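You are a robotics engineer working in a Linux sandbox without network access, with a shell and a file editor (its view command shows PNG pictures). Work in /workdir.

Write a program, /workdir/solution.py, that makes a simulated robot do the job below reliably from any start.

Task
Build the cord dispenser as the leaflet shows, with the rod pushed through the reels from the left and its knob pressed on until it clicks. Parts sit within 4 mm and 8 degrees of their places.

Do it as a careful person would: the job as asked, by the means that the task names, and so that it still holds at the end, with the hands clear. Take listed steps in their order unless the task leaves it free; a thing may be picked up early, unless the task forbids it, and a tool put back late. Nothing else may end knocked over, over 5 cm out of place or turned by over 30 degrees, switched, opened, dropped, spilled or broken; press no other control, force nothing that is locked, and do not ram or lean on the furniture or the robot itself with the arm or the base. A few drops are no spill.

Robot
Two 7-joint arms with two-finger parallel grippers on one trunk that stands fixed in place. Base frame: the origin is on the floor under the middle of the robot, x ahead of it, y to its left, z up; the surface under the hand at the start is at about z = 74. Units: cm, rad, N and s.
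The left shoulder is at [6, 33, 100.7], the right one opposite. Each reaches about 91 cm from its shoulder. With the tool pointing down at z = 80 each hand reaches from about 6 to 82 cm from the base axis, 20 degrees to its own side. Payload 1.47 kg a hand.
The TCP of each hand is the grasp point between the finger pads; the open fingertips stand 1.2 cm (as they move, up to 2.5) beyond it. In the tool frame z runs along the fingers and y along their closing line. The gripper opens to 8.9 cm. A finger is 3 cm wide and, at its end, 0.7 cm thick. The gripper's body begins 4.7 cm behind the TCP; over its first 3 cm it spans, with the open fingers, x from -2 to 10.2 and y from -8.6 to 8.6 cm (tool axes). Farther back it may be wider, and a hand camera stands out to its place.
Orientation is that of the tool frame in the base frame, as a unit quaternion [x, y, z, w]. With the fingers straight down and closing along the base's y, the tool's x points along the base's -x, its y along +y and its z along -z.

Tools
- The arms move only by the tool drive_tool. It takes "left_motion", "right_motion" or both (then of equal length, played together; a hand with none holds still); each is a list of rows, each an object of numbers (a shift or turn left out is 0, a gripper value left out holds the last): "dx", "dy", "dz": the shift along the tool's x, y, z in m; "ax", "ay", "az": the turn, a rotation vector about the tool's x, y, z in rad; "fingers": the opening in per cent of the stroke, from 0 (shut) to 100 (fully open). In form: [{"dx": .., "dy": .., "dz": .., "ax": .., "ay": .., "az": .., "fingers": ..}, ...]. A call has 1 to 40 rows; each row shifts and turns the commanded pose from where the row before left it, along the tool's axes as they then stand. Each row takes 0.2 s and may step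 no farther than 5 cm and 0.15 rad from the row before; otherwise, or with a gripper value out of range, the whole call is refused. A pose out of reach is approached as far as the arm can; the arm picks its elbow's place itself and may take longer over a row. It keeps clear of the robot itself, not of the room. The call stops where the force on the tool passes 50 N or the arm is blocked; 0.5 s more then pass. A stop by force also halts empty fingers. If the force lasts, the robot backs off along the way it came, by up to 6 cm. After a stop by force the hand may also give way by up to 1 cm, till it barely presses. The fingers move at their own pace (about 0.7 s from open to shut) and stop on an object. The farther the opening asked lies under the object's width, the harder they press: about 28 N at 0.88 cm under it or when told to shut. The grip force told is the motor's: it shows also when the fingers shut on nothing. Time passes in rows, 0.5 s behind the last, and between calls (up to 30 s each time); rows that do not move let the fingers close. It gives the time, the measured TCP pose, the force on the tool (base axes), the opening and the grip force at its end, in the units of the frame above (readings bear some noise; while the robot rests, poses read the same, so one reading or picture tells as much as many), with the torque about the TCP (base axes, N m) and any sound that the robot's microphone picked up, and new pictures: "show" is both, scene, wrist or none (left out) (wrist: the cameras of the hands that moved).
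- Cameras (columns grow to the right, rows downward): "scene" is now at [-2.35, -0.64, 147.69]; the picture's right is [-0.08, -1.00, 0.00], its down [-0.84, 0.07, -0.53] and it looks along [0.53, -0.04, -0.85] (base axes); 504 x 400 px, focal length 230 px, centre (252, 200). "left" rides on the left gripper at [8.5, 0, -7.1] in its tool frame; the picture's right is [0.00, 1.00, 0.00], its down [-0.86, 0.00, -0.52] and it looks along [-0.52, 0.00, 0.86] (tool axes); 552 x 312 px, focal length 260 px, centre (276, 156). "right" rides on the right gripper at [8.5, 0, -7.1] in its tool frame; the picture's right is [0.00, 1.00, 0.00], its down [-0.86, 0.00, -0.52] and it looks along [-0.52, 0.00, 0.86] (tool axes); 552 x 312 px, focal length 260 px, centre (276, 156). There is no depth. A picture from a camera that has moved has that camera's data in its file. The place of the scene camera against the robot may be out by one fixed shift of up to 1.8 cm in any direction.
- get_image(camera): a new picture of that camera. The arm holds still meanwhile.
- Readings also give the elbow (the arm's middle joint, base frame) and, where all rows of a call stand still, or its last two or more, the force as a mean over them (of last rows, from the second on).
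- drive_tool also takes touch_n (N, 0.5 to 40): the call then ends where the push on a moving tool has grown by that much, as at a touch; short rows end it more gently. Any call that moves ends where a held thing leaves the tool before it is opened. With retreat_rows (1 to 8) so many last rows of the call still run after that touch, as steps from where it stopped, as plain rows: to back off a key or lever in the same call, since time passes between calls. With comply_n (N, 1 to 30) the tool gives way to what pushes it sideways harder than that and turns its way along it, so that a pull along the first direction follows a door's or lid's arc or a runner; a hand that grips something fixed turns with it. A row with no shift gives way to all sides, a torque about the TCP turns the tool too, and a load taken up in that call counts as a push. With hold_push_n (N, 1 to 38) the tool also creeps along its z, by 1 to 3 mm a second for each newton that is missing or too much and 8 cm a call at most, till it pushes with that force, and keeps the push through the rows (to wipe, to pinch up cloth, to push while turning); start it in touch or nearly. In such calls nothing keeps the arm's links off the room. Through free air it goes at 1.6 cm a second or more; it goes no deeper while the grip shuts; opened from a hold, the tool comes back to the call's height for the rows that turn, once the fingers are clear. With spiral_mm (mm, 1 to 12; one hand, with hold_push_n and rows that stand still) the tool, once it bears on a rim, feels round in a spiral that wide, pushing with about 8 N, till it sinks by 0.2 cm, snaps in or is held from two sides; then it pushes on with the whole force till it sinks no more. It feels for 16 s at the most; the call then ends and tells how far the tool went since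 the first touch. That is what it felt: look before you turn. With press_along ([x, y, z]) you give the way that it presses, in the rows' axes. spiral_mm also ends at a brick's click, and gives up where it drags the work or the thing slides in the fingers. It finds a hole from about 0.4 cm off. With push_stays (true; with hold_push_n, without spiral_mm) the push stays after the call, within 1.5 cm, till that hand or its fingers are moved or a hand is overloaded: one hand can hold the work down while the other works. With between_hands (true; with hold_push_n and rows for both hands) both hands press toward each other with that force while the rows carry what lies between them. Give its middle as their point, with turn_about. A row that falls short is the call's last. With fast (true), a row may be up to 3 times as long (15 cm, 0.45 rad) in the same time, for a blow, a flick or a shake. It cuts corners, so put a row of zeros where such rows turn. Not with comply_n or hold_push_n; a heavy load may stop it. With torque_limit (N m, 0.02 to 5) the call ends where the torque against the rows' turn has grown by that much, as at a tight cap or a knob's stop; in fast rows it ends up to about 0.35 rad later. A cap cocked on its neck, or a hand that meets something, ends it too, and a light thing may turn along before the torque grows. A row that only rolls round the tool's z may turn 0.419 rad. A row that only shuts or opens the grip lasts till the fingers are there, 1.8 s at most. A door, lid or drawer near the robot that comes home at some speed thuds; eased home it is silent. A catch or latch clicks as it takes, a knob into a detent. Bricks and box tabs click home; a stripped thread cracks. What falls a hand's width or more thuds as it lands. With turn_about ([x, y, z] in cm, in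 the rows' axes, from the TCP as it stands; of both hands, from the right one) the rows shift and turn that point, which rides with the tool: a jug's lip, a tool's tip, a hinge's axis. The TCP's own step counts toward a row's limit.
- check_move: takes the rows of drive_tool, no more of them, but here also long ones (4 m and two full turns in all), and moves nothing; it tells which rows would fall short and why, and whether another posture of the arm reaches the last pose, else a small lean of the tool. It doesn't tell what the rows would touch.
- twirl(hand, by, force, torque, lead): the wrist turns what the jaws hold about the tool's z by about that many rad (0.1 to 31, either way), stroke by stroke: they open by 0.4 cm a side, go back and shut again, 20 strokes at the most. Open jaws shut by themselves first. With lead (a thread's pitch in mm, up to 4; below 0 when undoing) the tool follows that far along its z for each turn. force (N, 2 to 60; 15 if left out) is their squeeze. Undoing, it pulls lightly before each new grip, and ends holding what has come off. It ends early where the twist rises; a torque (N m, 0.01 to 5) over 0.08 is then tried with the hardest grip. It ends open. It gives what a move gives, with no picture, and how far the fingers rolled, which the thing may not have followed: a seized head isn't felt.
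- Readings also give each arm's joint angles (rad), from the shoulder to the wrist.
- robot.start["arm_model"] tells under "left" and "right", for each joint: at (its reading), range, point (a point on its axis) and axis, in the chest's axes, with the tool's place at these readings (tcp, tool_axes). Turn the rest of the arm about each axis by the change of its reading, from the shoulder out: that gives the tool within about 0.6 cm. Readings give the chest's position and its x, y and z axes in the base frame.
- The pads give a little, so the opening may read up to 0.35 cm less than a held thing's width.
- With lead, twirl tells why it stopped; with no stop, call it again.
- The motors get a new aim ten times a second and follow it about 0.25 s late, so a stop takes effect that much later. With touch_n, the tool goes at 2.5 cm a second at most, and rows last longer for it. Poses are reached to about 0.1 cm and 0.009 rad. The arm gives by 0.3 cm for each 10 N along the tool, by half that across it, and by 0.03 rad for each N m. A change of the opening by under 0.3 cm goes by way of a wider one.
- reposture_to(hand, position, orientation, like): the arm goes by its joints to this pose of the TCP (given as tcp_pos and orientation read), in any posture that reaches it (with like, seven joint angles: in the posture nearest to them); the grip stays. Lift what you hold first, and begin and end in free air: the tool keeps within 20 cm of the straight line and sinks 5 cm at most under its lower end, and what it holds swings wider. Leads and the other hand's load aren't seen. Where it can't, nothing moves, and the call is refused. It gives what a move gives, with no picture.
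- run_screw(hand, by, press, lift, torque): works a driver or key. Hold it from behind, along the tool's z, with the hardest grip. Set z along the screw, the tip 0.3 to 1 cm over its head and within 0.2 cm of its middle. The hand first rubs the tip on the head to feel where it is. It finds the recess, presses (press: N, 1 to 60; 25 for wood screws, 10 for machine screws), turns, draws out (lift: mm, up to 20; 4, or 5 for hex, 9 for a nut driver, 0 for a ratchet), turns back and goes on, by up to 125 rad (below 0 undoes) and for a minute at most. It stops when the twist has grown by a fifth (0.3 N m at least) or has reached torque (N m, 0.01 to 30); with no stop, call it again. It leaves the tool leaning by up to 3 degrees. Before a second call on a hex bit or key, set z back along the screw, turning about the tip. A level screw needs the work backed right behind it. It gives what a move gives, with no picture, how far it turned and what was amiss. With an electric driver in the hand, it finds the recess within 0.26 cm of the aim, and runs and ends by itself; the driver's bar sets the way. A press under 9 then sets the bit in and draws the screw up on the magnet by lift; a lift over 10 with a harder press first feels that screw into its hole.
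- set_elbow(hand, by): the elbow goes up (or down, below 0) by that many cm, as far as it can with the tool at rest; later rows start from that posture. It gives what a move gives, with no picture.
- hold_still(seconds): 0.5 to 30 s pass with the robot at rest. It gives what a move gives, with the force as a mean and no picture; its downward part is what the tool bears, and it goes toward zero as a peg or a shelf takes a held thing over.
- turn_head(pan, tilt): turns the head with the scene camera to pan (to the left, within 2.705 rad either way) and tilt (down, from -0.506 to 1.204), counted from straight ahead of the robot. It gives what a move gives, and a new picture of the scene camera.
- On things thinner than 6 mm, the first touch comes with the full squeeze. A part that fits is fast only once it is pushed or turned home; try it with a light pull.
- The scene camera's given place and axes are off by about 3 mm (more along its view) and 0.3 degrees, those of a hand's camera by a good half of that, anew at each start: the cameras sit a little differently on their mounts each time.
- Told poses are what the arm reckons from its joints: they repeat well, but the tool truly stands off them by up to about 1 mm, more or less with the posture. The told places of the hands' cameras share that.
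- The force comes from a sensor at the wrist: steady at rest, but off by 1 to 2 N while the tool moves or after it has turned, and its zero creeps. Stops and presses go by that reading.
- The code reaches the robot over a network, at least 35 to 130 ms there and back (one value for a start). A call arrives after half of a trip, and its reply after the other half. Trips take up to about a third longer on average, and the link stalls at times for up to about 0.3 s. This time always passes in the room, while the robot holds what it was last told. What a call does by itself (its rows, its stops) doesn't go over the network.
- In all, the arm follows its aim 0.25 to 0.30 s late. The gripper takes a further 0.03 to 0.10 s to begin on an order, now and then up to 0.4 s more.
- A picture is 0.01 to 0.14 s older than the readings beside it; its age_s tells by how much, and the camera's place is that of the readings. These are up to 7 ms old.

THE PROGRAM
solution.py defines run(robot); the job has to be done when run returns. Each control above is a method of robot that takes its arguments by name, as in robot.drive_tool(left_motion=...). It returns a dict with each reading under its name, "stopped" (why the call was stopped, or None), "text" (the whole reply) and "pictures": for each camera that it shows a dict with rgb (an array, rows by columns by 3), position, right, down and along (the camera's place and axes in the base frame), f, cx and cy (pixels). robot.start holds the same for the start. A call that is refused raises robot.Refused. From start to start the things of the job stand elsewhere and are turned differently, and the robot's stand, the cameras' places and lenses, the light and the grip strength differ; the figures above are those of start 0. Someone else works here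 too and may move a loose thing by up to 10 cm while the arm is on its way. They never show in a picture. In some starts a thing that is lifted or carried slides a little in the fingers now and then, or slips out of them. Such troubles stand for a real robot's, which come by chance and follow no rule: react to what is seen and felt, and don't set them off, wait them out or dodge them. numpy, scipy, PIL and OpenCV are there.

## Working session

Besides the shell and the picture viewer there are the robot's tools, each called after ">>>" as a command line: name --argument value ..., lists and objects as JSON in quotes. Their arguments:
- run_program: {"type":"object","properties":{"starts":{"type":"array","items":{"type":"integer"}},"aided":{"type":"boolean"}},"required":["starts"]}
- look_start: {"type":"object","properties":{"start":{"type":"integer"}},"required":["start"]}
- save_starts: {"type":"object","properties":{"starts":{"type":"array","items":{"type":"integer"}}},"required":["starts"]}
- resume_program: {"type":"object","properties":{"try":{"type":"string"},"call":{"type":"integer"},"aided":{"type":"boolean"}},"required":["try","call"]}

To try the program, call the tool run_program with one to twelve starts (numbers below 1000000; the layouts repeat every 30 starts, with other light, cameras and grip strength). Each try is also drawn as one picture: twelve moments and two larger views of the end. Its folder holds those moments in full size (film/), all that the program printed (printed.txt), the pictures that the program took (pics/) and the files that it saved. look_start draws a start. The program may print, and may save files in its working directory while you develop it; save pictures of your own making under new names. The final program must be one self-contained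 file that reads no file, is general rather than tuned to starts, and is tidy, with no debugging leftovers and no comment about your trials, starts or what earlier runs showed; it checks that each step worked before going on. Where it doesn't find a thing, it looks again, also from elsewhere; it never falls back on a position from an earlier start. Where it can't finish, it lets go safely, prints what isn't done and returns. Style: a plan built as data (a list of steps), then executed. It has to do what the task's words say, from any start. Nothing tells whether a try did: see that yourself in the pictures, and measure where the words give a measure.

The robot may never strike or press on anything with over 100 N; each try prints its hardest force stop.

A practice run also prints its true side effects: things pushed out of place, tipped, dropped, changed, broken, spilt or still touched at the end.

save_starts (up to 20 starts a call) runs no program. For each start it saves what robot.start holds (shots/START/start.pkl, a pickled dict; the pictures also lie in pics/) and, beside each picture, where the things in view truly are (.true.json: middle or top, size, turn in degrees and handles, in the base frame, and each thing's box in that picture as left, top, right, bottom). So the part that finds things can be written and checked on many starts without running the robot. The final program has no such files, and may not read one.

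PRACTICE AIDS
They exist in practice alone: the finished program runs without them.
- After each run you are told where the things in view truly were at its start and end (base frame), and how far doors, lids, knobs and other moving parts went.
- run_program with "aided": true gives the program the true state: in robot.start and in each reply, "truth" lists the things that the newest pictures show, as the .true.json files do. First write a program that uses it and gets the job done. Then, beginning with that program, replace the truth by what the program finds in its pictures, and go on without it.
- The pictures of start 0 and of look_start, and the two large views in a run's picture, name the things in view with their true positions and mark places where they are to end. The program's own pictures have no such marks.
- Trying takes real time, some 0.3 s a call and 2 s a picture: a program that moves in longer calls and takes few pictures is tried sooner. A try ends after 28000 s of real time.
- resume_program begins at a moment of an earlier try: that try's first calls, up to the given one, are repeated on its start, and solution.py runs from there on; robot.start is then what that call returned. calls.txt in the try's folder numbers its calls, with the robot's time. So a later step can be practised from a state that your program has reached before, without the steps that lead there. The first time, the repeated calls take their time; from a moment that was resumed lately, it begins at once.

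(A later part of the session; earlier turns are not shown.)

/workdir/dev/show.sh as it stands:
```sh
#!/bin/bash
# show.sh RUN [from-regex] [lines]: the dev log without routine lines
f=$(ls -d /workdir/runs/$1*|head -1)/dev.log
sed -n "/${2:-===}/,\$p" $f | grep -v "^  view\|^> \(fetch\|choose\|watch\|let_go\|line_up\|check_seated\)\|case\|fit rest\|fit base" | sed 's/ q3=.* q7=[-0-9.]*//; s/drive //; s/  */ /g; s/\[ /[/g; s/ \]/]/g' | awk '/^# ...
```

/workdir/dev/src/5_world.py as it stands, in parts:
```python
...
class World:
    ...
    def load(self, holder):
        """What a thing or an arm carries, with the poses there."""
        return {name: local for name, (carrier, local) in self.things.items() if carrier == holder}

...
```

```bash
cd /workdir; cat dev/src/8_job.py
```

```text
# ---------------------------------------------------------------- the job

ROD_ROOM = [box((-29, 0), both(3.5, AXLE_Y), (3.4, 12)), box((-20, 0), both(2, AXLE_Y), (2, 12))]
KNOB_ROOM = [box((0, 20), both(9, AXLE_Y), (3.4, 12)), box((0, 14), both(3, AXLE_Y), (2, 12))]
HEADROOM = box(both(16), both(9, AXLE_Y), (7, 16))
GLEAM_NOISE = 0.015
PECKS = 0.35 * np.array([0 * Z, Z, -Z, Y, -Y, Z + Y, -Z - Y, Z - Y, Y - Z])


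def upright_on_table(place):
    return shift(*place[:2, 3], TABLE) @ turn(Z, heading(place))


class Job(Hands):
    """The steps of the leaflet, each with a test of whether it is done."""

    def __init__(self, robot):
        super().__init__(robot)
        self.clicked = False

    def suits_base(self, place, margin):
        """Whether the base faces the robot at this pose, with room for the hands where they still have to go."""
        world = self.world
        strokes = [HEADROOM] + ROD_ROOM * (not self.is_seated("rod")) + KNOB_ROOM * (not self.knob_clicked())
        fixed = [(world.place(name), SHAPES[name].blocks) for name in world.load(None)
                 if name not in PARTS or (name == "comb" and not self.knob_clicked())]
        return (abs(wrap(heading(place) + PI / 2)) < 0.3 + 0.1 * (margin < 0)
                and place[1, 3] < world.wall - 33 - min(margin, 0)
                and separation([(place, SHAPES["base"].blocks[:3])], world.solids(["base"])) > margin
                and separation([(place, strokes)], fixed) > min(margin, 0.2))

    def base_spot(self):
        """The nearest place that suits the base."""
        now = upright_on_table(self.world.place("base"))

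        def cost(place):
            return (gap(place, now) + 0.5 * np.hypot(place[0, 3] - 47, place[1, 3])
                    + 12 * abs(wrap(heading(place) + PI / 2)))

        spots = [shift(now[0, 3] + x, now[1, 3] + y, TABLE) @ turn(Z, yaw - PI / 2)
                 for x in range(-8, 9, 2) for y in range(-12, 13, 2) for yaw in (0, -0.2, 0.2)]
        for margin, place in itertools.product((3.0, 1.5, 0.4), sorted(spots, key=cost)):
            if place[0, 3] > self.world.front + 5 and self.suits_base(place, margin):
                return place
        raise Trouble("there is no free place for the base")

    def base_ready(self):
        world = self.world
        if world.holder("base") is not None or world.place("base")[2, 2] < 0.998:
            return False
        return self.is_seated("comb") or self.suits_base(world.place("base"), -0.8 if world.load("base") else -0.1)

    def set_base(self):
        """Stands the base with its pins toward the robot and with room along its axle."""
        world = self.world
        self.find("base")
        if self.base_ready():
            return
        if world.holder("base") is None:
            self.recover(put_down=True)
        arm = self.fetch("base", self.base_spot())
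        self.travel(arm, shift(z=3) @ self.base_spot() @ self.grip["base"].tool)
        view = self.look(arm)
        self.check_held(arm, "base", [view])
        world.observe(view)
        goal = self.base_spot() @ inverse(world.things["base"][1])
        self.travel(arm, shift(z=2.5) @ goal)
        self.body.drive(arm, [shift(z=-0.6) @ goal], step=0.3, touch_n=4)
        self.let_go(arm, "base", None, 2)
        world.put("base", upright_on_table(world.place("base")))
        if "base" not in world.observe(self.look(arm)):
            raise Trouble("the base is not seen standing on the table")

    def tool_for(self, name, offset):
        """The tool's pose that puts the held part at its seat, shifted by offset along the base's axes."""
        return self.world.place("base") @ pose(offset) @ PARTS[name].seat @ inverse(self.world.things[name][1])

    def offset(self, name):
        return (inverse(self.world.place("base")) @ self.world.place(name))[:3, 3] - PARTS[name].seat[:3, 3]

    def is_seated(self, name, slack=(0.45, 0.35, 0.35)):
        if self.world.holder(name) != "base":
            return False
        local, seat = self.world.things[name][1], PARTS[name].seat
        return bool((np.abs(local[:3, 3] - seat[:3, 3]) < slack).all()) and angle(local, seat) < 0.25

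    def vantage(self, arm, target, slant, working):
        """A pose from which a hand sees a point of the base from its own side, turned by slant to front or back.

        It keeps clear of the solids in working.
        """
        base = self.world.place("base")
        for (distance, height), swing in itertools.product(((24, 0.6), (27, 0.62), (30, 0.65), (34, 0.65)),
                                                           (slant, -slant, 0.6 * slant)):
            out = apply(turn(Z, heading(base) + PI / 2 + arm.side * (PI / 2 + swing)) @ turn(Y, -height), X)
            tool = frame(apply(base, target) + distance * out, -out, np.cross(out, Z)) @ inverse(arm.mount)
            hand = [(tool, hand_blocks(STROKE))]
            if separation(hand, working) > 3 and self.world.room(hand) > 2 and arm.solve(tool) is not None:
                return tool
        return None

    def watch(self, arm, name, offsets, slant):
        """Has the other hand watch the place where this one holds a part at these offsets from its seat."""
        watcher = self.body.other(arm)
        working = [solid for offset in offsets for solid in self.loaded(arm, self.tool_for(name, offset))]
        tool = self.vantage(watcher, (PARTS[name].seat[0, 3], AXLE_Y, 5), slant, working)
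        if tool is None:
            self.park(watcher)
        elif not alike(watcher.tool, tool, 3.5, 0.15):
            self.travel(watcher, tool, STROKE, firm=True)

    def base_views(self, arm):
        """Both hands' views. The base is measured in this hand's if that shows it, and sets the other camera right."""
        world, views = self.world, [self.look(arm), self.look(self.body.other(arm))]
        shown = [view.shows(SHAPES["base"], world.place("base")) for view in views]
        lead, second = views if shown[0] > min(0.35, shown[1]) else views[::-1]
        if not world.follow("base", lead, 0.2):
            if not world.follow("base", second, 0.2):
                world.forget("base")
                raise Trouble("the base is not where it was")
        elif second.shows(SHAPES["base"], world.place("base")) > 0.3:
            score, base = world.fit("base", world.place("base"), [second])
            if (score or 0) > PLAUSIBLE:
                second.camera = world.place("base") @ inverse(base) @ second.camera
        return views

    def measure(self, arm, name):
        """Measures the held part against the base."""
        world, views = self.world, self.base_views(arm)
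        self.check_held(arm, name, views)
        if name == "rod":
            place, axis = world.place(name), arm.tool[:3, 1]
            swing = gleam_swing(views[1], place, axis)
            swing *= swing ** 2 / (swing ** 2 + GLEAM_NOISE ** 2)
            world.put(name, pose(place[:3, 3]) @ turn(axis, swing) @ pose(axes=place[:3, :3]), arm)
            if angle(world.things[name][1], inverse(self.grip[name].tool)) > 0.13:
                self.way[name] = self.way[name]._replace(fitter=None)
                raise Trouble("the rod has turned in the fingers")

    def line_up(self, arm, name, stages, slant=0.3):
        """Brings the held part by sight through these offsets from its seat; the first lies clear of the base."""
        before = self.world.place("base")
        self.travel(arm, self.tool_for(name, stages[0]))
        self.watch(arm, name, stages + [0.4 * stages[-1]], slant)
        self.measure(arm, name)
        for goals in (stages[1:], stages[-1:], stages[-1:], []):
            if not alike(self.world.place("base"), before, 1.5, 0.1):
                raise Trouble("the base has moved")
            if goals and not alike(arm.tool, self.tool_for(name, goals[-1]), 0.12, 0.015):
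                for goal in goals:
                    self.descend(arm, self.tool_for(name, goal))
                self.measure(arm, name)

    def review(self, arm, name):
        """Measures a part that has been left in the base, and forgets it if it is not seen there."""
        world, views = self.world, self.base_views(arm)
        base, seat = world.place("base"), PARTS[name].seat
        guesses, spread = [world.place(name)], LOOSE * 0.2
        if name in ("rod", "knob"):
            guesses, spread = [base @ shift(x) @ seat for x in self.offset(name)[0] + np.arange(-3, 3.1, 0.6)], ON_AXLE
        fits = [world.fit(name, guess, views, spread, base[:3, :3]) for guess in guesses + [base @ seat]]
        score, place = max(((score or 0, place) for score, place in fits), key=first)
        world.put(name, place, "base")
        if score < 0.5 * (GONE + PLAUSIBLE):
            world.forget(name)
            raise Trouble(f"the {name} is not seen in the base")

    @contextlib.contextmanager
    def way_back(self, arm):
        """On trouble within, the hand first returns to where it is now."""
        start = arm.aim
        try:
            yield
        except Trouble:
            self.body.drive(arm, [start], step=1.0)
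            raise

    def get(self, name, done, base=UPRIGHT):
        """Finds a part and gives the arm that then holds it; None if it turns out to be where it should."""
        self.find(name)
        return None if done(name) else self.fetch(name, self.world.place("base") @ base)

    def lower_in(self, name, entry, guided, spread):
        """Lowers a part into its seat. It first meets the base at the height entry, and is guided from guided down."""
        if not (arm := self.get(name, self.is_seated)):
            return
        self.line_up(arm, name, [max(entry + 2.5, 7) * Z, (entry + 0.5) * Z])
        self.body.move(arm, self.tool_for(name, (entry + 0.4) * Z))
        self.body.drive(arm, [self.tool_for(name, -0.4 * Z)], step=0.25, touch_n=5)
        if self.offset(name)[2] > guided:
            down = (-arm.tool[2, :3]).tolist()
            self.body.drive(arm, [arm.aim], still=2, hold_push_n=8, spiral_mm=3, press_along=down)
            arm.aim = arm.tool
        if self.offset(name)[2] > guided:
            raise Trouble(f"the {name} does not go down")
        self.let_go(arm, name, "base", spread)
        self.review(arm, name)

    def rod_started(self, name):
        """Whether the rod runs through the left hole and the first reel."""
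        if self.world.holder(name) != "base":
            return False
        local = self.world.things[name][1]
        _, y, z = apply(local, (-WALL_X - local[0, 3]) * Z)
        return local[0, 2] > 0.98 and local[0, 3] + ROD_LENGTH > -3 and np.hypot(y - AXLE_Y, z - AXLE_Z) < 0.9

    def at_wall(self, out):
        """The pose at which the fingers stand either side of the hole in the right wall, that far from it."""
        return self.world.place("base") @ grips((WALL_X + 1.5 + out, AXLE_Y, RAIL_Z), -Z, Y, 3.0, [-1])[0].tool

    @contextlib.contextmanager
    def base_backed(self):
        """Within, the right hand keeps the base from sliding along its axle."""
        arm = self.body.right
        self.travel(arm, shift(z=5) @ self.at_wall(1), 3.0, firm=True)
        for out in (1, 0.05):
            self.descend(arm, self.at_wall(out))
        try:
            yield
        finally:
            self.leave_end(arm)

    def feed_rod(self, arm, out):
        """Pushes the held rod in until it stands out that far, and tells whether it got there.

        Where the tip catches, it is drawn back and set a little aside: past the left hole, by leaning the rod.
        The base goes along with the hand that backs it, which gives way a little.
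        """
        world, backer, hole = self.world, self.body.other(arm), shift(0.5 - WALL_X, AXLE_Y, AXLE_Z)
        base, backed_at, x = world.place("base"), backer.tool[:3, 3], self.offset("rod")[0]
        axle, home = base[:3, 0], shift(-x) @ inverse(base @ hole) @ arm.aim
        for aside in PECKS:
            depth = ROD_LENGTH + x
            peck = pose(aside) if depth < 2 else turn(np.cross(X, aside), 1 / max(depth, 7))
            course = world.place("base") @ hole @ peck
            if aside.any():
                self.body.drive(arm, [pose(-axle) @ arm.aim, course @ shift(x - 1) @ home], step=0.5)
            self.body.drive(arm, [course @ shift(-out) @ home], step=0.4, still=1, touch_n=7)
            world.put("base", base @ shift((backer.tool[:3, 3] - backed_at) @ axle))
            x = self.offset("rod")[0]
            if x > min(-out, 0) - 0.8:
                world.put("rod", world.place("base") @ shift(x) @ PARTS["rod"].seat, arm)
                return True
        return False

    def start_rod(self, name):
        """Feeds the rod through the left wall and the first reels, as far as the fingers on its shaft allow."""
        if not (arm := self.get(name, self.rod_started, shift(-8))):
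            return
        outside = -(ROD_LENGTH + 1.5) * X
        self.line_up(arm, name, [outside + 5 * Z, outside, -(ROD_LENGTH + 0.6) * X], 1.1)
        self.body.move(arm, self.tool_for(name, -(ROD_LENGTH + 0.5) * X))
        fingers = apply(inverse(self.world.things[name][1]), (-1.5, 0, fingertip(1.0)))[2]
        with self.base_backed(), self.way_back(arm):
            for out in (13.5, fingers + 0.7):
                if not self.feed_rod(arm, out):
                    raise Trouble("the rod does not go in")
                before = self.world.place("base")
                self.base_views(arm)
                if not alike(self.world.place("base"), before, 1, 0.1):
                    raise Trouble("the base has moved")
        self.let_go(arm, name, "base", 1.5)

    def check_rod(self):
        """Measures from above its head how far the rod is in."""
        self.travel(self.body.left, shift(z=5) @ self.world.place("rod") @ BY_HEAD.tool, wide(BY_HEAD))
        self.review(self.body.left, "rod")

    def push_rod(self, name):
        """Takes the rod by its head and pushes it home."""
        arm = self.body.left
        self.recover(put_down=True)
        self.check_rod()
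        if self.is_seated(name) or not self.rod_started(name):
            return
        with self.base_backed():
            self.descend(arm, self.world.place(name) @ BY_HEAD.tool)
            self.close_on(arm, name, BY_HEAD, wide(BY_HEAD))
            try:
                self.feed_rod(arm, -1.0)
            finally:
                self.let_go(arm, name, "base", 1.5)
        self.check_rod()

    def at_end(self, side, out):
        """The pose at which shut fingers touch the rod's head (side -1) or its knob (1), that much short of home."""
        tips = (side * (WALL_X + KNOB_LENGTH + 1.5 + out), AXLE_Y, AXLE_Z - 1.2)
        return self.world.place("base") @ grips(tips, -Z, Y, 0, [-side])[0].tool

    def back_rod(self):
        """Sets the left hand's shut fingers against the rod's head."""
        arm = self.body.left
        self.travel(arm, shift(z=5) @ self.at_end(-1, 1.2), 0, firm=True)
        self.descend(arm, self.at_end(-1, 1.2))
        self.body.drive(arm, [self.at_end(-1, 0)], step=0.3, touch_n=10)

    def leave_end(self, arm):
        aside = pose(-1.2 * arm.side * self.world.place("base")[:3, 0]) @ arm.aim
        self.body.move(arm, aside, shift(z=HOVER) @ aside)

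    def press(self, arm, tool_at):
        """Presses the knob on in short steps until it clicks or the push gets hard."""
        heard, axle = len(self.body.sounds), self.world.place("base")[:3, 0]
        for out in (0.5, 0.1, -0.2, -0.5, -0.8, -1.1, -1.4):
            reply = self.body.drive(arm, [tool_at(out)], step=0.2, still=1, touch_n=20)
            self.clicked |= any("snap" in sound or "click" in sound for sound in self.body.sounds[heard:])
            if self.clicked or reply["stopped"] or arm.force @ axle > 24:
                return

    def knob_started(self, name="knob"):
        return self.is_seated(name, (1.0, 0.4, 0.4))

    def knob_clicked(self, name="knob"):
        return self.clicked and self.knob_started(name)

    def start_knob(self, name):
        """Puts the knob on the rod's tip and presses it on, while the left hand backs the rod's head."""
        self.check_rod()
        if not self.is_seated("rod") or not (arm := self.get(name, self.knob_started)):
            return
        self.clicked = False
        self.line_up(arm, name, [5 * X, 2.4 * X], 1.1)
        with self.way_back(arm):
            self.back_rod()
            self.body.move(arm, self.tool_for(name, 2.0 * X))
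            self.body.drive(arm, [self.tool_for(name, 0.7 * X)], step=0.2, still=1, touch_n=6)
            if self.offset(name)[0] > 1.1 or arm.force @ self.world.place("base")[:3, 0] > 5:
                raise Trouble("the knob does not go on the rod")
        try:
            self.press(arm, lambda out: self.tool_for(name, out * X))
        finally:
            self.let_go(arm, name, "base", 1.5)
        self.leave_end(self.body.left)
        self.review(arm, name)

    def click_knob(self, name):
        """Presses on the knob's end with shut fingers, against the left hand."""
        arm = self.body.right
        self.travel(arm, shift(z=5) @ self.at_end(1, 2), 0)
        self.back_rod()
        self.descend(arm, self.at_end(1, 2))
        self.press(arm, lambda out: self.at_end(1, out))
        for hand in (arm, self.body.left):
            self.leave_end(hand)
        self.body.set_fingers(arm, STROKE)
        self.review(arm, name)

    def hands_clear(self):
        return all(arm.tool[2, 3] > TABLE + 20 and not self.world.load(arm) for arm in self.body.arms)

    def clear_hands(self):
        self.recover(put_down=True)
        for arm in sorted(self.body.arms, key=lambda arm: arm.tool[2, 3]):
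            self.park(arm)


Step = collections.namedtuple("Step", "outcome done action part details", defaults=((), ()))

PLAN = [
    Step("table looked over", Job.is_surveyed, Job.survey),
    Step("base standing with its pins toward the robot", Job.base_ready, Job.set_base),
    Step("first divider in its slot", Job.is_seated, Job.lower_in, ("first divider",), (1.8, 1.1, 1.2)),
    Step("second divider in its slot", Job.is_seated, Job.lower_in, ("second divider",), (1.8, 1.1, 1.2)),
    Step("red reel in the left bay", Job.is_seated, Job.lower_in, ("red reel",), (4.4, 2.6, 1.2)),
    Step("yellow reel in the middle bay", Job.is_seated, Job.lower_in, ("yellow reel",), (3.5, 2.6, 1.2)),
    Step("blue reel in the right bay", Job.is_seated, Job.lower_in, ("blue reel",), (4.4, 2.6, 1.2)),
    Step("rod started from the left", Job.rod_started, Job.start_rod, ("rod",)),
    Step("rod pushed through the reels", Job.is_seated, Job.push_rod, ("rod",)),
    Step("knob on the rod", Job.knob_started, Job.start_knob, ("knob",)),
    Step("knob pressed on until it clicks", Job.knob_clicked, Job.click_knob, ("knob",)),
    Step("comb on its pins", Job.is_seated, Job.lower_in, ("comb",), (1.6, 0.9, 0.7)),
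    Step("hands clear", Job.hands_clear, Job.clear_hands),
]
PATIENCE = 9
SETBACKS = (Trouble, ValueError, cv2.error)


def undone(job, plan):
    return [step for step in plan if not step.done(job, *step.part)]


def carry_out(job, plan):
    """Always works on the first step that is not done, so that it goes back where something came undone."""
    tries = collections.Counter()
    while (steps := undone(job, plan)) and tries[steps[0]] < PATIENCE:
        step = steps[0]
        tries[step] += 1
        try:
            step.action(job, *step.part, *step.details)
        except SETBACKS as trouble:
            print(f"Trouble on the way to '{step.outcome}': {trouble}.")
            with contextlib.suppress(*SETBACKS):
                job.recover(put_down=tries[step] % 3 == 0)


def run(robot):
    job = Job(robot)
    carry_out(job, PLAN)
    if undone(job, PLAN):
        carry_out(job, PLAN[-1:])
        print("Not done:", "; ".join(step.outcome for step in undone(job, PLAN)))
```

```bash
cd /workdir; cat dev/elb.py; ls runs/035_start74 | head -20; cat dev/src/4_arms.py
```

```text
import pickle,glob,numpy as np,json,sys
np.set_printoptions(precision=1,suppress=True,linewidth=200)
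for d in sorted(glob.glob('runs/02[2-9]*')+glob.glob('runs/018*')+glob.glob('runs/0[3-9]*')):
    try: calls=pickle.load(open(d+'/calls.pkl','rb')); sn=pickle.load(open(d+'/snaps.pkl','rb'))
    except Exception as e: continue
    wall=sn[max(sn)]['wall']
    E=np.array([c[2]['left_elbow'] for c in calls])
    i=E[:,1].argmax()
    print(d,'wall %.1f'%wall,'max elbow',E[i],'tcp',np.array(calls[i][2]['left_tcp_pos']),'min x',E[:,0].min(), 'minz', E[:,2].min())
    for c in calls:
        if 'blocked' in (c[2]['stopped'] or ''): print('   BLOCKED',c[2]['left_elbow'],c[2]['left_tcp_pos'],c[2]['left_joint angles'],c[2]['stopped'][:100])
calls.pkl
calls.txt
dev.log
film
film.png
ov_001.jpg
ov_002.jpg
ov_003.jpg
ov_004.jpg
ov_005.jpg
ov_006.jpg
ov_007.jpg
ov_008.jpg
ov_009.jpg
ov_010.jpg
ov_011.jpg
ov_012.jpg
ov_013.jpg
ov_014.jpg
ov_015.jpg


# ---------------------------------------------------------------- arms

STROKE = 8.88
ELBOW_LEFTMOST = 38.0
HAND_BLOCKS = [box((2, 10.3), both(4.6), (-11, -4.7)), box(both(3.9), both(5.5), (-16, -9)),
               box(both(5), both(5), (-32, -16))]


@functools.cache
def hand_blocks(opening):
    return finger_blocks(opening) + HAND_BLOCKS


class Arm:
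    """One arm: its joints, its latest readings, the pose that it aims at and its camera's mount."""

    def __init__(self, name, start):
        model = start["arm_model"][name]
        chest = pose(start["chest position"], Rotation.from_matrix(np.transpose(start["chest axes"])).as_matrix())
        self.name, self.side = name, 1 if name == "left" else -1
        self.zero, self.limits = np.array(model["at"]), np.array(model["range"])
        self.points = apply(chest, model["point"])
        self.axes = np.array([unit(axis) for axis in model["axis"]]) @ chest[:3, :3].T
        self.home = chest @ pose(model["tcp"], Rotation.from_matrix(np.transpose(model["tool_axes"])).as_matrix())
        self.mount = CAMERA_MOUNT
        self.read(start)
        self.aim = self.tool

    def read(self, reply):
        axes = Rotation.from_quat(reply[self.name + "_orientation"]).as_matrix()
        self.tool = pose(reply[self.name + "_tcp_pos"], axes)
        self.opening = reply[self.name + "_opening"]
        self.force = np.array(reply[self.name + "_force"])
        self.joints = np.array(reply[self.name + "_joint angles"])

    def chain(self, joints):
        """The tool's pose, and each joint's point and axis."""
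        link, points, axes = np.eye(4), [], []
        for point, axis, change in zip(self.points, self.axes, joints - self.zero):
            points.append(apply(link, point))
            axes.append(link[:3, :3] @ axis)
            spin = cv2.Rodrigues(axis * change)[0]
            link = link @ pose(point - spin @ point, spin)
        return link @ self.home, np.array(points), np.array(axes)

    def solve_from(self, goal, joints):
        for step in range(45):
            tool, points, axes = self.chain(joints)
            error = np.r_[(goal[:3, 3] - tool[:3, 3]) / 30, tool[:3, :3] @ turn_between(tool, goal)]
            jacobian = np.vstack([np.cross(axes, tool[:3, 3] - points).T / 30, axes.T])
            solver = jacobian.T @ np.linalg.inv(jacobian @ jacobian.T + 1e-3 * np.eye(6))
            upright = -0.4 * joints[2] * np.eye(7)[2] * (step < 35)
            change = solver @ error + upright - solver @ jacobian @ upright
            if np.abs(change).max() < 2e-3:
                break
            joints = np.clip(joints + change * min(1, 0.5 / np.abs(change).max()),
                             self.limits[:, 0] + 0.1, self.limits[:, 1] - 0.1)
        return joints if np.linalg.norm(error) < 0.01 else None

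    def solve(self, goal):
        """Joint angles that reach the pose with the elbow up and clear of the wall, or None."""
        reach = goal[:3, 3] - 27 * goal[:3, 2] - self.points[1]
        swing = np.arctan2(reach[1], reach[0])
        roll = wrap(heading(goal @ DOWN) - swing - PI)
        for last in (self.side * roll, 2, -2):
            joints = self.solve_from(goal, np.array([-self.side * swing, 0, 0, 2.2, 0, 1.0, last]))
            if joints is not None and abs(joints[2]) < 0.5 and self.chain(joints)[1][3, 1] < ELBOW_LEFTMOST:
                return joints
        return None


def path_through(start, waypoints, step, spin):
    path = [start]
    for goal in waypoints:
        last = path[-1]
        count = int(np.ceil(max(gap(last, goal) / step, angle(last, goal) / spin, 1e-3)))
        path += [blend(last, goal, (k + 1) / count) for k in range(count)]
    return path


def row_between(a, b, opening=None):
    values = np.r_[apply(inverse(a), b[:3, 3]) / 100, turn_between(a, b)]
    row = {key: float(value) for key, value in zip(("dx", "dy", "dz", "ax", "ay", "az"), values)}
    if opening is not None:
        row["fingers"] = float(np.clip(100 * opening / STROKE, 0, 100))
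    return row


class Body:
    """The robot's controls, with poses in place of rows."""

    def __init__(self, robot):
        self.robot, self.sounds = robot, []
        self.left, self.right = self.arms = Arm("left", robot.start), Arm("right", robot.start)

    def other(self, arm):
        return self.right if arm is self.left else self.left

    def call(self, control, **arguments):
        try:
            reply = getattr(self.robot, control)(**arguments)
        except self.robot.Refused as refusal:
            raise Trouble(f"the robot refused {control}: {refusal}")
        for arm in self.arms:
            arm.read(reply)
        self.sounds.append(str(reply.get("heard", "")))
        return reply

    def drive(self, arm, waypoints, step=4.0, opening=None, still=0, **options):
        """Moves the tool in straight lines through the waypoints and gives the last reply."""
        path = path_through(arm.aim, waypoints, step, 0.14)
        path += path[-1:] * still
        while True:
            part, path = path[:41], path[40:]
            rows = [row_between(a, b, opening) for a, b in zip(part, part[1:])]
            reply = self.call("drive_tool", **{arm.name + "_motion": rows}, **options)
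            arm.aim = self.held_to_readings(arm, part[-1])
            for hand in self.arms if reply["stopped"] else ():
                hand.aim = hand.tool
            if "left the tool" in (reply["stopped"] or ""):
                raise Trouble("a part slipped out of the fingers")
            if "passed its limit" in (reply["stopped"] or ""):
                raise Trouble(f"the {arm.name} hand ran into something")
            if reply["stopped"] or len(path) < 2:
                return reply

    @staticmethod
    def held_to_readings(arm, aim):
        """The tool comes to rest within half a millimetre of its aim, so a larger gap corrects the aim."""
        offset = np.clip(aim[:3, 3] - arm.tool[:3, 3], -0.06, 0.06)
        twist = np.clip(turn_between(arm.tool, aim), -0.006, 0.006)
        return pose(offset) @ arm.tool @ turn(twist)

    def move(self, arm, *waypoints, **options):
        """A move through free air, which has to arrive."""
        reply = self.drive(arm, waypoints, **options)
        if reply["stopped"] or not alike(arm.tool, waypoints[-1], 1, 0.06):
            raise Trouble(f"the {arm.name} hand did not get through ({reply['stopped'] or 'out of reach'})")
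        return reply

    def reposture(self, arm, goal, joints):
        self.call("reposture_to", hand=arm.name, position=goal[:3, 3].tolist(), like=joints.tolist(),
                  orientation=Rotation.from_matrix(goal[:3, :3]).as_quat().tolist())
        arm.aim = self.held_to_readings(arm, goal)

    def set_elbow(self, arm, joints):
        """Raises the elbow, with the tool at rest, at least to where these joint angles have it."""
        lack = arm.chain(joints)[1][3, 2] - arm.chain(arm.joints)[1][3, 2]
        self.call("set_elbow", hand=arm.name, by=float(max(lack, 0) + 2))

    def set_fingers(self, arm, opening):
        return self.drive(arm, [arm.aim], opening=opening, still=1)
```

```bash
cd /workdir; cat > /tmp/e.py <<'E'
import pickle,numpy as np
np.set_printoptions(precision=2,suppress=True,linewidth=200)
d='runs/035_start74'
calls=pickle.load(open(d+'/calls.pkl','rb')); sn=pickle.load(open(d+'/snaps.pkl','rb'))
print(sn[max(sn)]['wall'])
for i,c in enumerate(calls):
    r=c[2]
    if 225<r['time_s']<256: print(i,c[0],r['time_s'],np.array(r['left_elbow']),np.array(r['left_tcp_pos']),np.array(r['left_joint angles']),np.array(r['left_orientation']))
E
python /tmp/e.py; python dev/elb.py | tail -75; cat shots/14/pics/000_scene.true.json | head -c 1500
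```

```text
44.697418888129285
73 drive_tool 225.1 [ 10.3   32.7  130.19] [37.91 27.2  76.67] [ 0.57 -0.04 -0.4   2.8  -0.01  0.33  1.38] [0.82 0.57 0.01 0.02]
74 drive_tool 226.5 [  7.5   34.39 130.4 ] [37.88 27.22 79.18] [ 0.54 -0.14 -0.39  2.8  -0.1   0.44  1.45] [0.82 0.57 0.01 0.02]
75 drive_tool 231.5 [  9.7   29.7  130.09] [29.71 -5.1  85.74] [ 1.6  -0.02 -0.81  2.65  2.02  0.74 -1.05] [0.87 0.   0.   0.5 ]
76 reposture_to 233.3 [  9.7   29.7  130.09] [29.73 -5.02 85.72] [ 1.6  -0.02 -0.81  2.65  2.02  0.74 -1.05] [0.87 0.   0.   0.5 ]
77 drive_tool 234.4 [  9.71  29.82 130.09] [29.73 -5.03 85.72] [ 1.6  -0.02 -0.81  2.65  2.02  0.74 -1.05] [0.87 0.   0.   0.5 ]
78 drive_tool 237.7 [  9.71  29.82 130.09] [29.68 -5.06 85.74] [ 1.6  -0.02 -0.81  2.65  2.02  0.74 -1.05] [0.87 0.   0.   0.5 ]
79 drive_tool 238.8 [  9.71  29.82 130.09] [29.7  -5.04 85.74] [ 1.6  -0.02 -0.81  2.65  2.02  0.73 -1.05] [0.87 0.   0.   0.5 ]
80 drive_tool 242.0 [  9.71  29.82 130.09] [29.7  -5.05 85.74] [ 1.6  -0.02 -0.81  2.65  2.02  0.73 -1.05] [0.87 0.   0.   0.5 ]
81 drive_tool 244.2 [  9.71  29.82 130.09] [29.7  -5.05 85.74] [ 1.6  -0.02 -0.81  2.65  2.02  0.74 -1.05] [0.87 0.   0.   0.5 ]
82 drive_tool 245.6 [  9.7   29.71 130.  ] [29.71 -5.04 85.68] [ 1.6  -0.01 -0.81  2.65  2.02  0.74 -1.05] [0.87 0.   0.   0.5 ]
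83 drive_tool 246.8 [  9.7   29.71 130.  ] [29.71 -5.04 85.68] [ 1.6  -0.01 -0.81  2.65  2.02  0.74 -1.05] [0.87 0.   0.   0.5 ]
84 drive_tool 248.1 [  8.81  41.4  129.13] [29.72  1.3  89.18] [ 1.45 -0.4  -0.8   2.8   1.68  0.52 -0.91] [0.87 0.   0.   0.5 ]
85 drive_tool 249.8 [  8.7   41.31 129.2 ] [30.31  1.79 89.14] [ 1.44 -0.39 -0.81  2.79  1.6   0.53 -0.83] [ 0.87  0.01 -0.01  0.49]
86 reposture_to 253.6 [ 14.99  30.5  128.99] [56.05 20.99 98.02] [ 0.32  0.14 -0.09  1.83  0.02  1.17  1.79] [ 0.71  0.7  -0.   -0.  ]
87 drive_tool 254.6 [ 14.99  30.5  128.99] [56.05 20.99 98.02] [ 0.32  0.14 -0.09  1.83  0.02  1.17  1.8 ] [ 0.71  0.71 -0.   -0.  ]
runs/027_start31 wall 42.4 max elbow [  4.2  35.3 130.3] tcp [44. 22. 98.] min x 4.1 minz 120.81
runs/027_start32 wall 41.9 max elbow [  4.   34.2 130.4] tcp [44.  22.1 97.9] min x 3.5 minz 118.69
runs/027_start33 wall 38.4 max elbow [ -3.8  36.5 128.6] tcp [30.6 20.3 86.2] min x -3.8 minz 120.99
runs/027_start35 wall 39.0 max elbow [  1.7  34.5 130.1] tcp [35.5 20.  85.8] min x 1.69 minz 119.41
runs/027_start38 wall 41.2 max elbow [  3.7  33.5 130.4] tcp [43.9 22.1 98. ] min x 2.6 minz 109.29
runs/027_start42 wall 38.2 max elbow [ -0.1  35.5 129.7] tcp [35.7 23.7 86.9] min x -0.09 minz 111.09
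runs/027_start45 wall 45.2 max elbow [  4.5  36.7 130.2] tcp [43.8 22.1 98. ] min x 4.51 minz 116.79
runs/027_start46 wall 45.1 max elbow [  2.6  34.1 130.2] tcp [39.7 29.  87.2] min x 2.49 minz 125.79
runs/027_start47 wall 46.7 max elbow [ -1.6  35.2 129.4] tcp [38. 21. 98.] min x -1.59 minz 120.4
runs/027_start58 wall 43.2 max elbow [ -0.6  36.6 129.5] tcp [35.5 26.7 86.5] min x -10.19 minz 122.29
runs/028_start28 wall 43.2 max elbow [  4.7  36.1 130.3] tcp [40.8 28.9 87.9] min x 3.99 minz 118.61
runs/029_start34 wall 40.7 max elbow [  4.6  35.4 130.3] tcp [41.2 27.9 87. ] min x 4.1 minz 120.28
runs/029_start36 wall 51.8 max elbow [  5.3  37.7 130.1] tcp [40.1  9.  89.8] min x 0.09 minz 124.6
runs/029_start37 wall 43.1 max elbow [  4.3  35.5 130.3] tcp [44.  21.9 98. ] min x 4.3 minz 115.28
runs/029_start39 wall 44.8 max elbow [  4.3  35.6 130.3] tcp [43.9 22.  98. ] min x 3.69 minz 121.19
runs/029_start40 wall 44.3 max elbow [ -7.6  39.3 126.4] tcp [30.  27.3 87. ] min x -7.6 minz 125.0
runs/029_start41 wall 42.5 max elbow [ -0.2  38.8 129.2] tcp [38. 21. 98.] min x -0.21 minz 114.8
runs/029_start43 wall 43.0 max elbow [ -0.6  37.7 129.4] tcp [38.1 21.1 98. ] min x -0.79 minz 114.6
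runs/029_start44 wall 44.8 max elbow [ -2.8  36.6 128.9] tcp [37.9 18.6 91.4] min x -2.82 minz 115.98
runs/029_start48 wall 48.2 max elbow [  3.5  35.1 130.3] tcp [40.4 32.1 86.2] min x -4.1 minz 116.91
runs/029_start49 wall 37.8 max elbow [  4.6  36.8 130.2] tcp [43.8 22.1 98. ] min x 4.6 minz 119.9
runs/029_start75 wall 44.9 max elbow [  4.4  35.6 130.3] tcp [44.1 22.1 97.9] min x 4.41 minz 116.9
runs/029_start88 wall 43.2 max elbow [ -0.7  36.7 129.5] tcp [35.4 26.6 86.4] min x -10.2 minz 122.41
runs/030_start43 wall 43.0 max elbow [ -0.1  39.1 129.2] tcp [38.  21.1 98. ] min x -0.09 minz 117.8
runs/031_start50 wall 54.0 max elbow [ 28.1  37.8 120. ] tcp [ 51.4  16.9 101. ] min x 2.01 minz 118.6
runs/031_start51 wall 42.3 max elbow [  4.1  34.9 130.3] tcp [43.9 22.  98. ] min x 4.0 minz 115.69
runs/031_start52 wall 41.6 max elbow [  0.   37.2 129.5] tcp [36.  26.8 86.3] min x 0.0 minz 124.8
runs/031_start53 wall 43.2 max elbow [  4.1  34.8 130.4] tcp [44.  22.  97.9] min x 4.1 minz 123.61
runs/031_start54 wall 52.3 max elbow [  3.9  34.8 130.3] tcp [44. 22. 98.] min x 2.7 minz 123.82
runs/031_start55 wall 44.8 max elbow [  4.2  34.8 130.4] tcp [43.9 21.9 98.1] min x 4.01 minz 113.6
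runs/031_start56 wall 38.9 max elbow [  4.7  36.2 130.3] tcp [44.  21.9 98.1] min x 0.5 minz 121.51
runs/031_start57 wall 49.0 max elbow [  2.1  36.4 130. ] tcp [39.6 34.8 87. ] min x 1.29 minz 125.1
runs/031_start59 wall 40.8 max elbow [ -3.1  38.9 128.4] tcp [33.6 27.2 87.1] min x -4.32 minz 116.89
runs/031_start60 wall 39.8 max elbow [  4.2  34.9 130.4] tcp [44.  21.9 98. ] min x 3.48 minz 115.49
runs/031_start61 wall 42.3 max elbow [  4.1  35.3 130.3] tcp [43.9 21.9 98. ] min x 4.01 minz 120.8
runs/031_start62 wall 41.8 max elbow [  4.   34.2 130.4] tcp [44.  22.1 97.9] min x 3.89 minz 118.78
runs/032_start0 wall 39.7 max elbow [  4.1  35.  130.3] tcp [43.9 22.1 97.9] min x 3.51 minz 115.6
runs/032_start1 wall 42.3 max elbow [  4.5  36.2 130.3] tcp [44.1 22.  98. ] min x 3.6 minz 120.5
runs/032_start19 wall 37.9 max elbow [  5.   38.1 130. ] tcp [44.  22.1 97.8] min x 3.8 minz 119.6
runs/032_start26 wall 38.8 max elbow [  1.7  36.  130. ] tcp [35.5 19.3 87.2] min x 1.7 minz 121.61
runs/032_start29 wall 40.8 max elbow [ -3.1  38.8 128.4] tcp [33.5 27.  87. ] min x -4.21 minz 117.07
runs/032_start3 wall 38.5 max elbow [  4.4  35.9 130.3] tcp [44.  22.1 98. ] min x 1.9 minz 113.3
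runs/032_start36 wall 51.8 max elbow [  5.2  37.5 130.1] tcp [40.   9.  89.7] min x 0.31 minz 126.89
runs/032_start37 wall 43.0 max elbow [  4.   34.4 130.4] tcp [44.1 22.  97.9] min x 3.99 minz 115.3
runs/032_start39 wall 44.8 max elbow [  4.4  35.4 130.3] tcp [44.  22.1 98. ] min x 3.6 minz 121.5
runs/032_start43 wall 43.0 max elbow [  4.2  35.  130.3] tcp [43.9 22.  98. ] min x 2.2 minz 114.7
runs/032_start63 wall 38.4 max elbow [ -1.7  41.3 128.2] tcp [30.4 20.5 86.2] min x -1.69 minz 120.99
runs/032_start64 wall 40.7 max elbow [  3.8  34.5 130.3] tcp [44. 22. 98.] min x 3.61 minz 119.99
runs/033_start63 wall 38.4 max elbow [  9.1  28.9 130. ] tcp [37.1 -6.1 89.7] min x 9.08 minz 127.39
runs/034_start29 wall 40.8 max elbow [ -3.3  38.8 128.4] tcp [33.3 27.  87. ] min x -4.4 minz 116.9
runs/034_start3 wall 38.4 max elbow [ -2.4  39.4 128.5] tcp [30.4 20.3 86.3] min x -2.42 minz 120.6
runs/034_start37 wall 43.2 max elbow [  4.   34.4 130.4] tcp [43.9 21.9 98.1] min x 4.01 minz 111.59
runs/034_start39 wall 44.7 max elbow [  4.2  35.1 130.3] tcp [44.  22.1 98. ] min x 3.51 minz 121.39
runs/034_start43 wall 43.0 max elbow [  5.2  38.2 130. ] tcp [44.1 22.1 97.7] min x 2.2 minz 114.6
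runs/034_start65 wall 42.5 max elbow [  4.7  35.3 130.3] tcp [29.4 -1.3 89.6] min x 3.51 minz 119.09
runs/034_start66 wall 51.8 max elbow [  4.   35.  130.3] tcp [43.9 22.1 97.9] min x 0.2 minz 125.6
runs/034_start67 wall 43.0 max elbow [  4.   34.1 130.4] tcp [44.1 22.  98. ] min x 4.0 minz 112.1
runs/034_start68 wall 43.0 max elbow [  4.5  35.9 130.3] tcp [ 52.4  17.  101. ] min x 3.89 minz 109.9
runs/034_start69 wall 44.7 max elbow [  4.2  34.1 130.4] tcp [44.1 22.1 98. ] min x 3.9 minz 116.8
runs/034_start70 wall 44.3 max elbow [  0.6  41.1 128.8] tcp [36.2 28.5 86.1] min x -8.6 minz 124.51
runs/034_start71 wall 42.7 max elbow [ -0.2  38.8 129.2] tcp [38. 21. 98.] min x -0.31 minz 112.09
runs/035_start72 wall 38.4 max elbow [  6.5  40.9 129.4] tcp [35.  16.7 88.8] min x -0.3 minz 111.41
runs/035_start73 wall 43.0 max elbow [  3.8  35.2 130.3] tcp [40.5 27.8 87. ] min x 3.08 minz 116.0
runs/035_start74 wall 44.7 max elbow [  8.8  41.4 129.1] tcp [29.7  1.3 89.2] min x -4.89 minz 116.1
   BLOCKED [8.81, 41.4, 129.13] [29.72, 1.3, 89.18] [1.454, -0.398, -0.801, 2.8, 1.681, 0.52, -0.913] stopped in row 2 (left hand): the arm was blocked (forearm on something outside); the commanded pose
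   BLOCKED [8.7, 41.31, 129.2] [30.31, 1.79, 89.14] [1.436, -0.393, -0.808, 2.791, 1.602, 0.527, -0.831] stopped in row 3 (left hand): the arm was blocked (forearm on something outside); the commanded pose
runs/035_start76 wall 45.2 max elbow [  2.7  33.9 130.3] tcp [39.9 29.1 87.1] min x 2.7 minz 125.69
runs/035_start77 wall 46.7 max elbow [  4.   34.9 130.3] tcp [43.9 22.  97.9] min x -0.99 minz 123.91
runs/035_start78 wall 48.3 max elbow [  3.4  35.  130.3] tcp [40.3 32.2 86.5] min x -4.22 minz 118.6
runs/035_start79 wall 37.7 max elbow [  4.9  37.5 130.1] tcp [43.9 22.  98. ] min x 3.79 minz 119.73
runs/035_start80 wall 54.1 max elbow [  4.3  36.1 130.3] tcp [43.9 22.1 98. ] min x 2.22 minz 118.99
runs/035_start81 wall 42.3 max elbow [  4.2  34.8 130.4] tcp [44.1 22.  98. ] min x 4.0 minz 115.9
runs/035_start82 wall 41.4 max elbow [  4.6  35.7 130.3] tcp [44.  21.9 98. ] min x -0.21 minz 124.49
runs/035_start83 wall 43.1 max elbow [  4.5  36.3 130.2] tcp [44. 22. 98.] min x 3.99 minz 114.9
runs/035_start84 wall 52.3 max elbow [  4.1  34.6 130.4] tcp [44. 22. 98.] min x 2.89 minz 123.8
{"time_s": 0.0, "things": [{"name": "dispenser base", "centre": [40.7, 3.7, 77.1], "size": [17.0, 11.3, 6.2], "yaw": -88.0, "tilt": 0, "foot_top_z": [74.0, 80.2], "box": [212, 168, 253, 201]}, {"name": "divider", "centre": [47.7, 30.3, 76.6], "size": [0.8, 5.7, 3.7], "yaw": -92.0, "tilt": 0, "foot_top_z": [74.8, 78.5], "box": [167, 168, 173, 183]}, {"name": "divider", "centre": [47.5, 23.3, 76.6], "size": [0.8, 5.7, 3.7], "yaw": -92.0, "tilt": 0, "foot_top_z": [74.8, 78.5], "box": [183, 167, 189, 182]}, {"name": "red cord reel", "centre": [26.5, -27.7, 75.5], "size": [5.6, 5.6, 3.0], "yaw": -24.0, "tilt": 0, "foot_top_z": [74.0, 77.0], "box": [304, 201, 320, 217]}, {"name": "yellow cord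 reel", "centre": [41.0, -19.2, 75.5], "size": [5.6, 5.6, 3.0], "yaw": 154.0, "tilt": 0, "foot_top_z": [74.0, 77.0], "box": [278, 173, 292, 188]}, {"name": "blue cord reel", "centre": [29.2, -17.5, 75.5], "size": [5.6, 5.6, 3.0], "yaw": -64.0, "tilt": 0, "foot_top_z": [74.0, 77.0], "box": [278, 198, 293, 213]}, {"name": "reel rod", "centre": [53.6, 27.7, 76.7], "size": [2.2, 2.2, 17.8], "yaw": -2.0, "tilt": 90, "foot_top_z": [75.4, 77.9], "box": [156, 162, 197, 168]}, {"name": "cord comb", "centre": [28.4, 9.1, 75.5], "size": [14.8, 1.6, 3.0], "yaw": -60.0, "tilt": 0, "foot_top_z": [74.0, 77.0], "box": [203, 202, 237, 226]}, {"name": "rod knob", "centre": [39.2, -27.8, 75.1], "size": [2.2, 2.2, 2.2], "yaw": 68.0, "tilt": 0, "foot_top_z": [74.0, 76.2], "box": [302, 180, 308, 187]}, {"name": "yel
```

```bash
cd /workdir; grep -n "!!!\|=== step\|  way" runs/035_start72/dev.log | cut -c1-160; dev/show.sh 035_start72 "=== step 4" 70; python - <<'E'
import pickle,numpy as np
s=pickle.load(open('shots/0/start.pkl','rb'))
print(np.array(s['arm_model']['left']['range']))
E
```

```text
1:=== step 0 table looked over (after call 0)
24:=== step 1 base standing with its pins toward the robot (after call 8)
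28:  way left->left z[-0.  0. -1.] w7.4 o8.9 cpu 0.0
37:  way right->right z[-0. -0. -1.] w7.4 o8.9 cpu 0.0
62:=== step 2 first divider in its slot (after call 29)
65:  way left->left z[ 0.  0. -1.] w5.7 o7.9 cpu 0.1
115:=== step 3 second divider in its slot (after call 57)
118:  way left->left z[-0.  0. -1.] w5.7 o7.9 cpu 0.0
167:=== step 4 red reel in the left bay (after call 84)
170:  way right->left z[-0.  0. -1.] w5.6 o7.8 cpu 1.2
192:!!! the left hand does not see the red reel
195:=== step 4 red reel in the left bay (after call 100)
243:=== step 5 yellow reel in the middle bay (after call 127)
246:  way right->left z[-0.  0. -1.] w5.6 o7.8 cpu 1.3
268:!!! the left hand does not see the yellow reel
271:=== step 5 yellow reel in the middle bay (after call 143)
283:!!! the left hand does not see the yellow reel
286:=== step 5 yellow reel in the middle bay (after call 151)
298:!!! the left hand does not see the yellow reel
311:=== step 5 yellow reel in the middle bay (after call 168)
333:  way right->left z[ 0.    0.01 -1.  ] w5.6 o7.8 cpu 1.0
391:=== step 6 blue reel in the right bay (after call 215)
394:  way right->left z[-0.  0. -1.] w5.6 o7.8 cpu 1.2
419:!!! the left hand does not see the blue reel
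422:=== step 6 blue reel in the right bay (after call 234)
476:=== step 7 rod started from the left (after call 264)
587:  way left->left z[ 0. -0. -1.] w1.0 o3.2 cpu 0.2
647:=== step 8 rod pushed through the reels (after call 370)
679:=== step 9 knob on the rod (after call 387)
690:  way right->right z[-0.11 -0.41 -0.91] w2.2 o4.4 cpu 0.3
745:=== step 11 comb on its pins (after call 424)
748:  way right->right z[-0.01  0.   -1.  ] w1.6 o3.8 cpu 0.1
797:=== step 12 hands clear (after call 451)
=== step 4 red reel in the left bay (after call 84)
 way right->left z[-0. 0. -1.] w5.6 o7.8 cpu 1.2
> pick red reel
 fit red reel 0.78 moved [-0. -0.11 0.06] err[0.09 0.05 0.07]
#89 t161.4 r n13 {'touch_n': 5} p[35.35 -28.75 76.48] F[0.1 0. 0.4] o7.74 g0.1 
 fit red reel 0.76 moved [0.02 -0.03 0.03] rot [0.06 -0.08 -0.] err[0.11 0.02 0.1]
> pass_on red reel
 held1 red reel [0.72] first 0.72 n1 moved [0. 0. 0.] nominal+ [0. 0. 0.] rot [0. 0. 0.] err[0.21 -0.07 0.13]
 fit red reel 0.39 moved [-0.24 -0.22 -0.17] rot [-0.13 -0.69 -1.19] err[-0.02 -0.28 -0.03]
!!! the left hand does not see the red reel
> recover
=== step 4 red reel in the left bay (after call 100)
> pass_on red reel
 held1 red reel [0.76] first 0.76 n1 moved [0. 0. 0.] nominal+ [0. 0. 0.] rot [0. 0. 0.] err[0.21 -0.06 0.05]
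 fit red reel 0.72 moved [-0.25 0.08 -0.04] rot [-0.44 0.12 0.19] err[-0.04 0.03 0.02]
#107 t187.2 l n11 {'touch_n': 5} p[49.93 -30.57 86.72] F[-0.1 -0.1 0.2] o7.81 g0.1 
 fit red reel 0.77 moved [-0.01 -0.06 -0.09] rot [0.39 -0.01 -0.01] err[-0.05 -0.03 -0.08]
#109 t189.6 l n8 {'touch_n': 5} p[49.87 -32.17 83.98] F[0. 0.1 -0.1] o7.81 g0.2 
 held2 red reel [0.81] first 0.81 n1 moved [-0.02 -0. 0.02] nominal+ [-0.02 -0. 0.02] rot [0. -0.27 -0.27] err[-0.09 0. -0.01]
#119 t207.0 l n6 {'touch_n': 5} p[46.93 3.9 84.9] F[0. 0.1 -0.3] o5.5 g22.3 
 held2 red reel [0.81] first 0.81 n1 moved [-0.01 0. 0.01] nominal+ [-0.03 -0. 0.03] rot [0. -0.2 -0.27] err[-0.08 -0.03 -0.01]
#123 t213.2 l n21 {'touch_n': 5} p[46.89 3.9 79.98] F[-0.7 0.2 0.] o5.5 g23.1 STOP row 21 (left hand): touch asked; the 
 offset red reel [-0.01 0.01 0.] rot [0.08 -0.18 -0.11]
 offset red reel [-0.01 0.01 0.] rot [0.08 -0.18 -0.11]
> review red reel
 reviewed red reel [0.69, 0.68] off [0.08 -0.02 -0.07] err[-0.06 -0.09 -0.]
=== step 5 yellow reel in the middle bay (after call 127)
 way right->left z[-0. 0. -1.] w5.6 o7.8 cpu 1.3
> pick yellow reel
 fit yellow reel 0.81 moved [0.08 0.09 0.08] err[0.15 0.05 0.08]
#132 t229.6 r n14 {'touch_n': 5} p[50.55 -22.02 76.53] F[0.1 -0.3 0.2] o7.84 g0.0 
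 fit yellow reel 0.8 moved [0.01 -0.05 0.04] rot [0.03 -0.1 -0.] err[0.16 0. 0.12]
> pass_on yellow reel
 held1 yellow reel [0.84] first 0.84 n1 moved [0. 0. 0.] nominal+ [0. 0. 0.] rot [0. 0. 0.] err[0.25 -0.11 0.09]
 fit yellow reel 0.4 moved [-0.27 -0.06 -0.1] rot [-0.3 -1.03 -1.82] err[-0.03 -0.08 0.02]
!!! the left hand does not see the yellow reel
> recover
=== step 5 yellow reel in the middle bay (after call 143)
> pass_on yellow reel
 held1 yellow reel [0.85] first 0.85 n1 moved [0. 0. 0.] nominal+ [0. 0. 0.] rot [0. 0. 0.] err[0.32 -0.09 0.1]
 fit yellow reel 0.41 moved [-0.25 -0.28 -0.21] rot [0.21 -0.47 -0.82] err[0.05 -0.3 -0.1]
!!! the left hand does not see the yellow reel
> recover
=== step 5 yellow reel in the middle bay (after call 151)
> pass_on yellow reel
 held1 yellow reel [0.84] first 0.84 n1 moved [0. 0. 0.] nominal+ [0. 0. 0.] rot [0. 0. 0.] err[0.32 -0.07 0.06]
 fit yellow reel 0.4 moved [-0.28 -0.05 -0.08] rot [-0.6 -0.94 -1.66] err[0.04 -0.1 0.]
!!! the left hand does not see the yellow reel
> recover
> put_down yellow reel
#165 t281.5 r n13 {'touch_n': 3} p[50.2 -17.97 76.55] F[0.1 -0.1 0.4] o5.47 g22.9 STOP row 12 (right hand): touch asked; the 
=== step 5 yellow reel in the middle bay (after call 168)
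> hunt yellow reel
 locate yellow reel 0.88 at [49.9 -17.93 75.66] up [-0. -0.01 1.] err[0.1 0.17 0.16] cpu 2.6
 locate yellow reel 0.84 at [49.95 -18.05 75.55] up [0. 0.01 1.] err[0.15 0.05 0.05] cpu 2.6
 way right->left z[0. 0.01 -1.] w5.6 o7.8 cpu 1.0
> pick yellow reel
 fit yellow reel 0.84 moved [-0.04 0.04 0.07] err[0.11 0.1 0.07]
#185 t333.9 r n13 {'touch_n': 5} p[49.93 -17.97 76.49] F[0.1 0.1 0.3] o7.81 g0.1 
 fit yellow reel 0.79 moved [0. -0.06 0.04] rot [-0.02 -0.04 -0.] err[0.11 0.04 0.11]
> pass_on yellow reel
 held1 yellow reel [0.81] first 0.81 n1 moved [0. 0. 0.] nominal+ [0. 0. 0.] rot [0. 0. 0.] err[0.28 -0.05 0.1]
 fit yellow reel 0.47 moved [-0.29 -0.07 -0.17] rot [0.8 -0.96 -1.65] err[-0.09 -0.14 -0.08]
#195 t350.5 l n12 {'touch_n': 5} p[46.96 -15.91 86.67] F[-0.2 0. 0.] o7.81 g0.1 
 fit yellow reel 0.75 moved [-0.03 0.07 0.] rot [-1.14 1. 1.73] err[-0.12 -0.06 -0.08]
#197 t352.7 l n7 {'touch_n': 5} p[46.84 -17.18 84.04] F[0.3 -0.1 -0.1] o7.81 g0.2 
 held2 yellow reel [0.79] first 0.79 n1 moved [0.01 -0. -0.01] nominal+ [0.01 -0. -0.01] rot [0. -0.36 -0.15] err[-0.04 0.04 0.]
#207 t370.1 l n8 {'touch_n': 5} p[45.98 -0.35 84.01] F[0.2 0. -0.5] o5.57 g22.9 
 held2 yellow reel [0.78] first 0.78 n1 moved [-0.01 0. 0.02] nominal+ [-0. -0. 0.] rot [0. -0.22 -0.13] err[-0.02 0.05 0.03]
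#211 t376.5 l n18 {'touch_n': 5} p[46.03 -0.33 79.98] F[0.1 -0.1 0.3] o5.57 g23.1 STOP row 18 (left hand): touch asked; the 
[[-3.05433  3.05433]
 [-2.02458  2.05949]
 [-3.05433  3.05433]
 [-0.05236  3.15905]
 [-3.05433  3.05433]
 [-1.65806  3.10669]
 [-3.05433  3.05433]]
```

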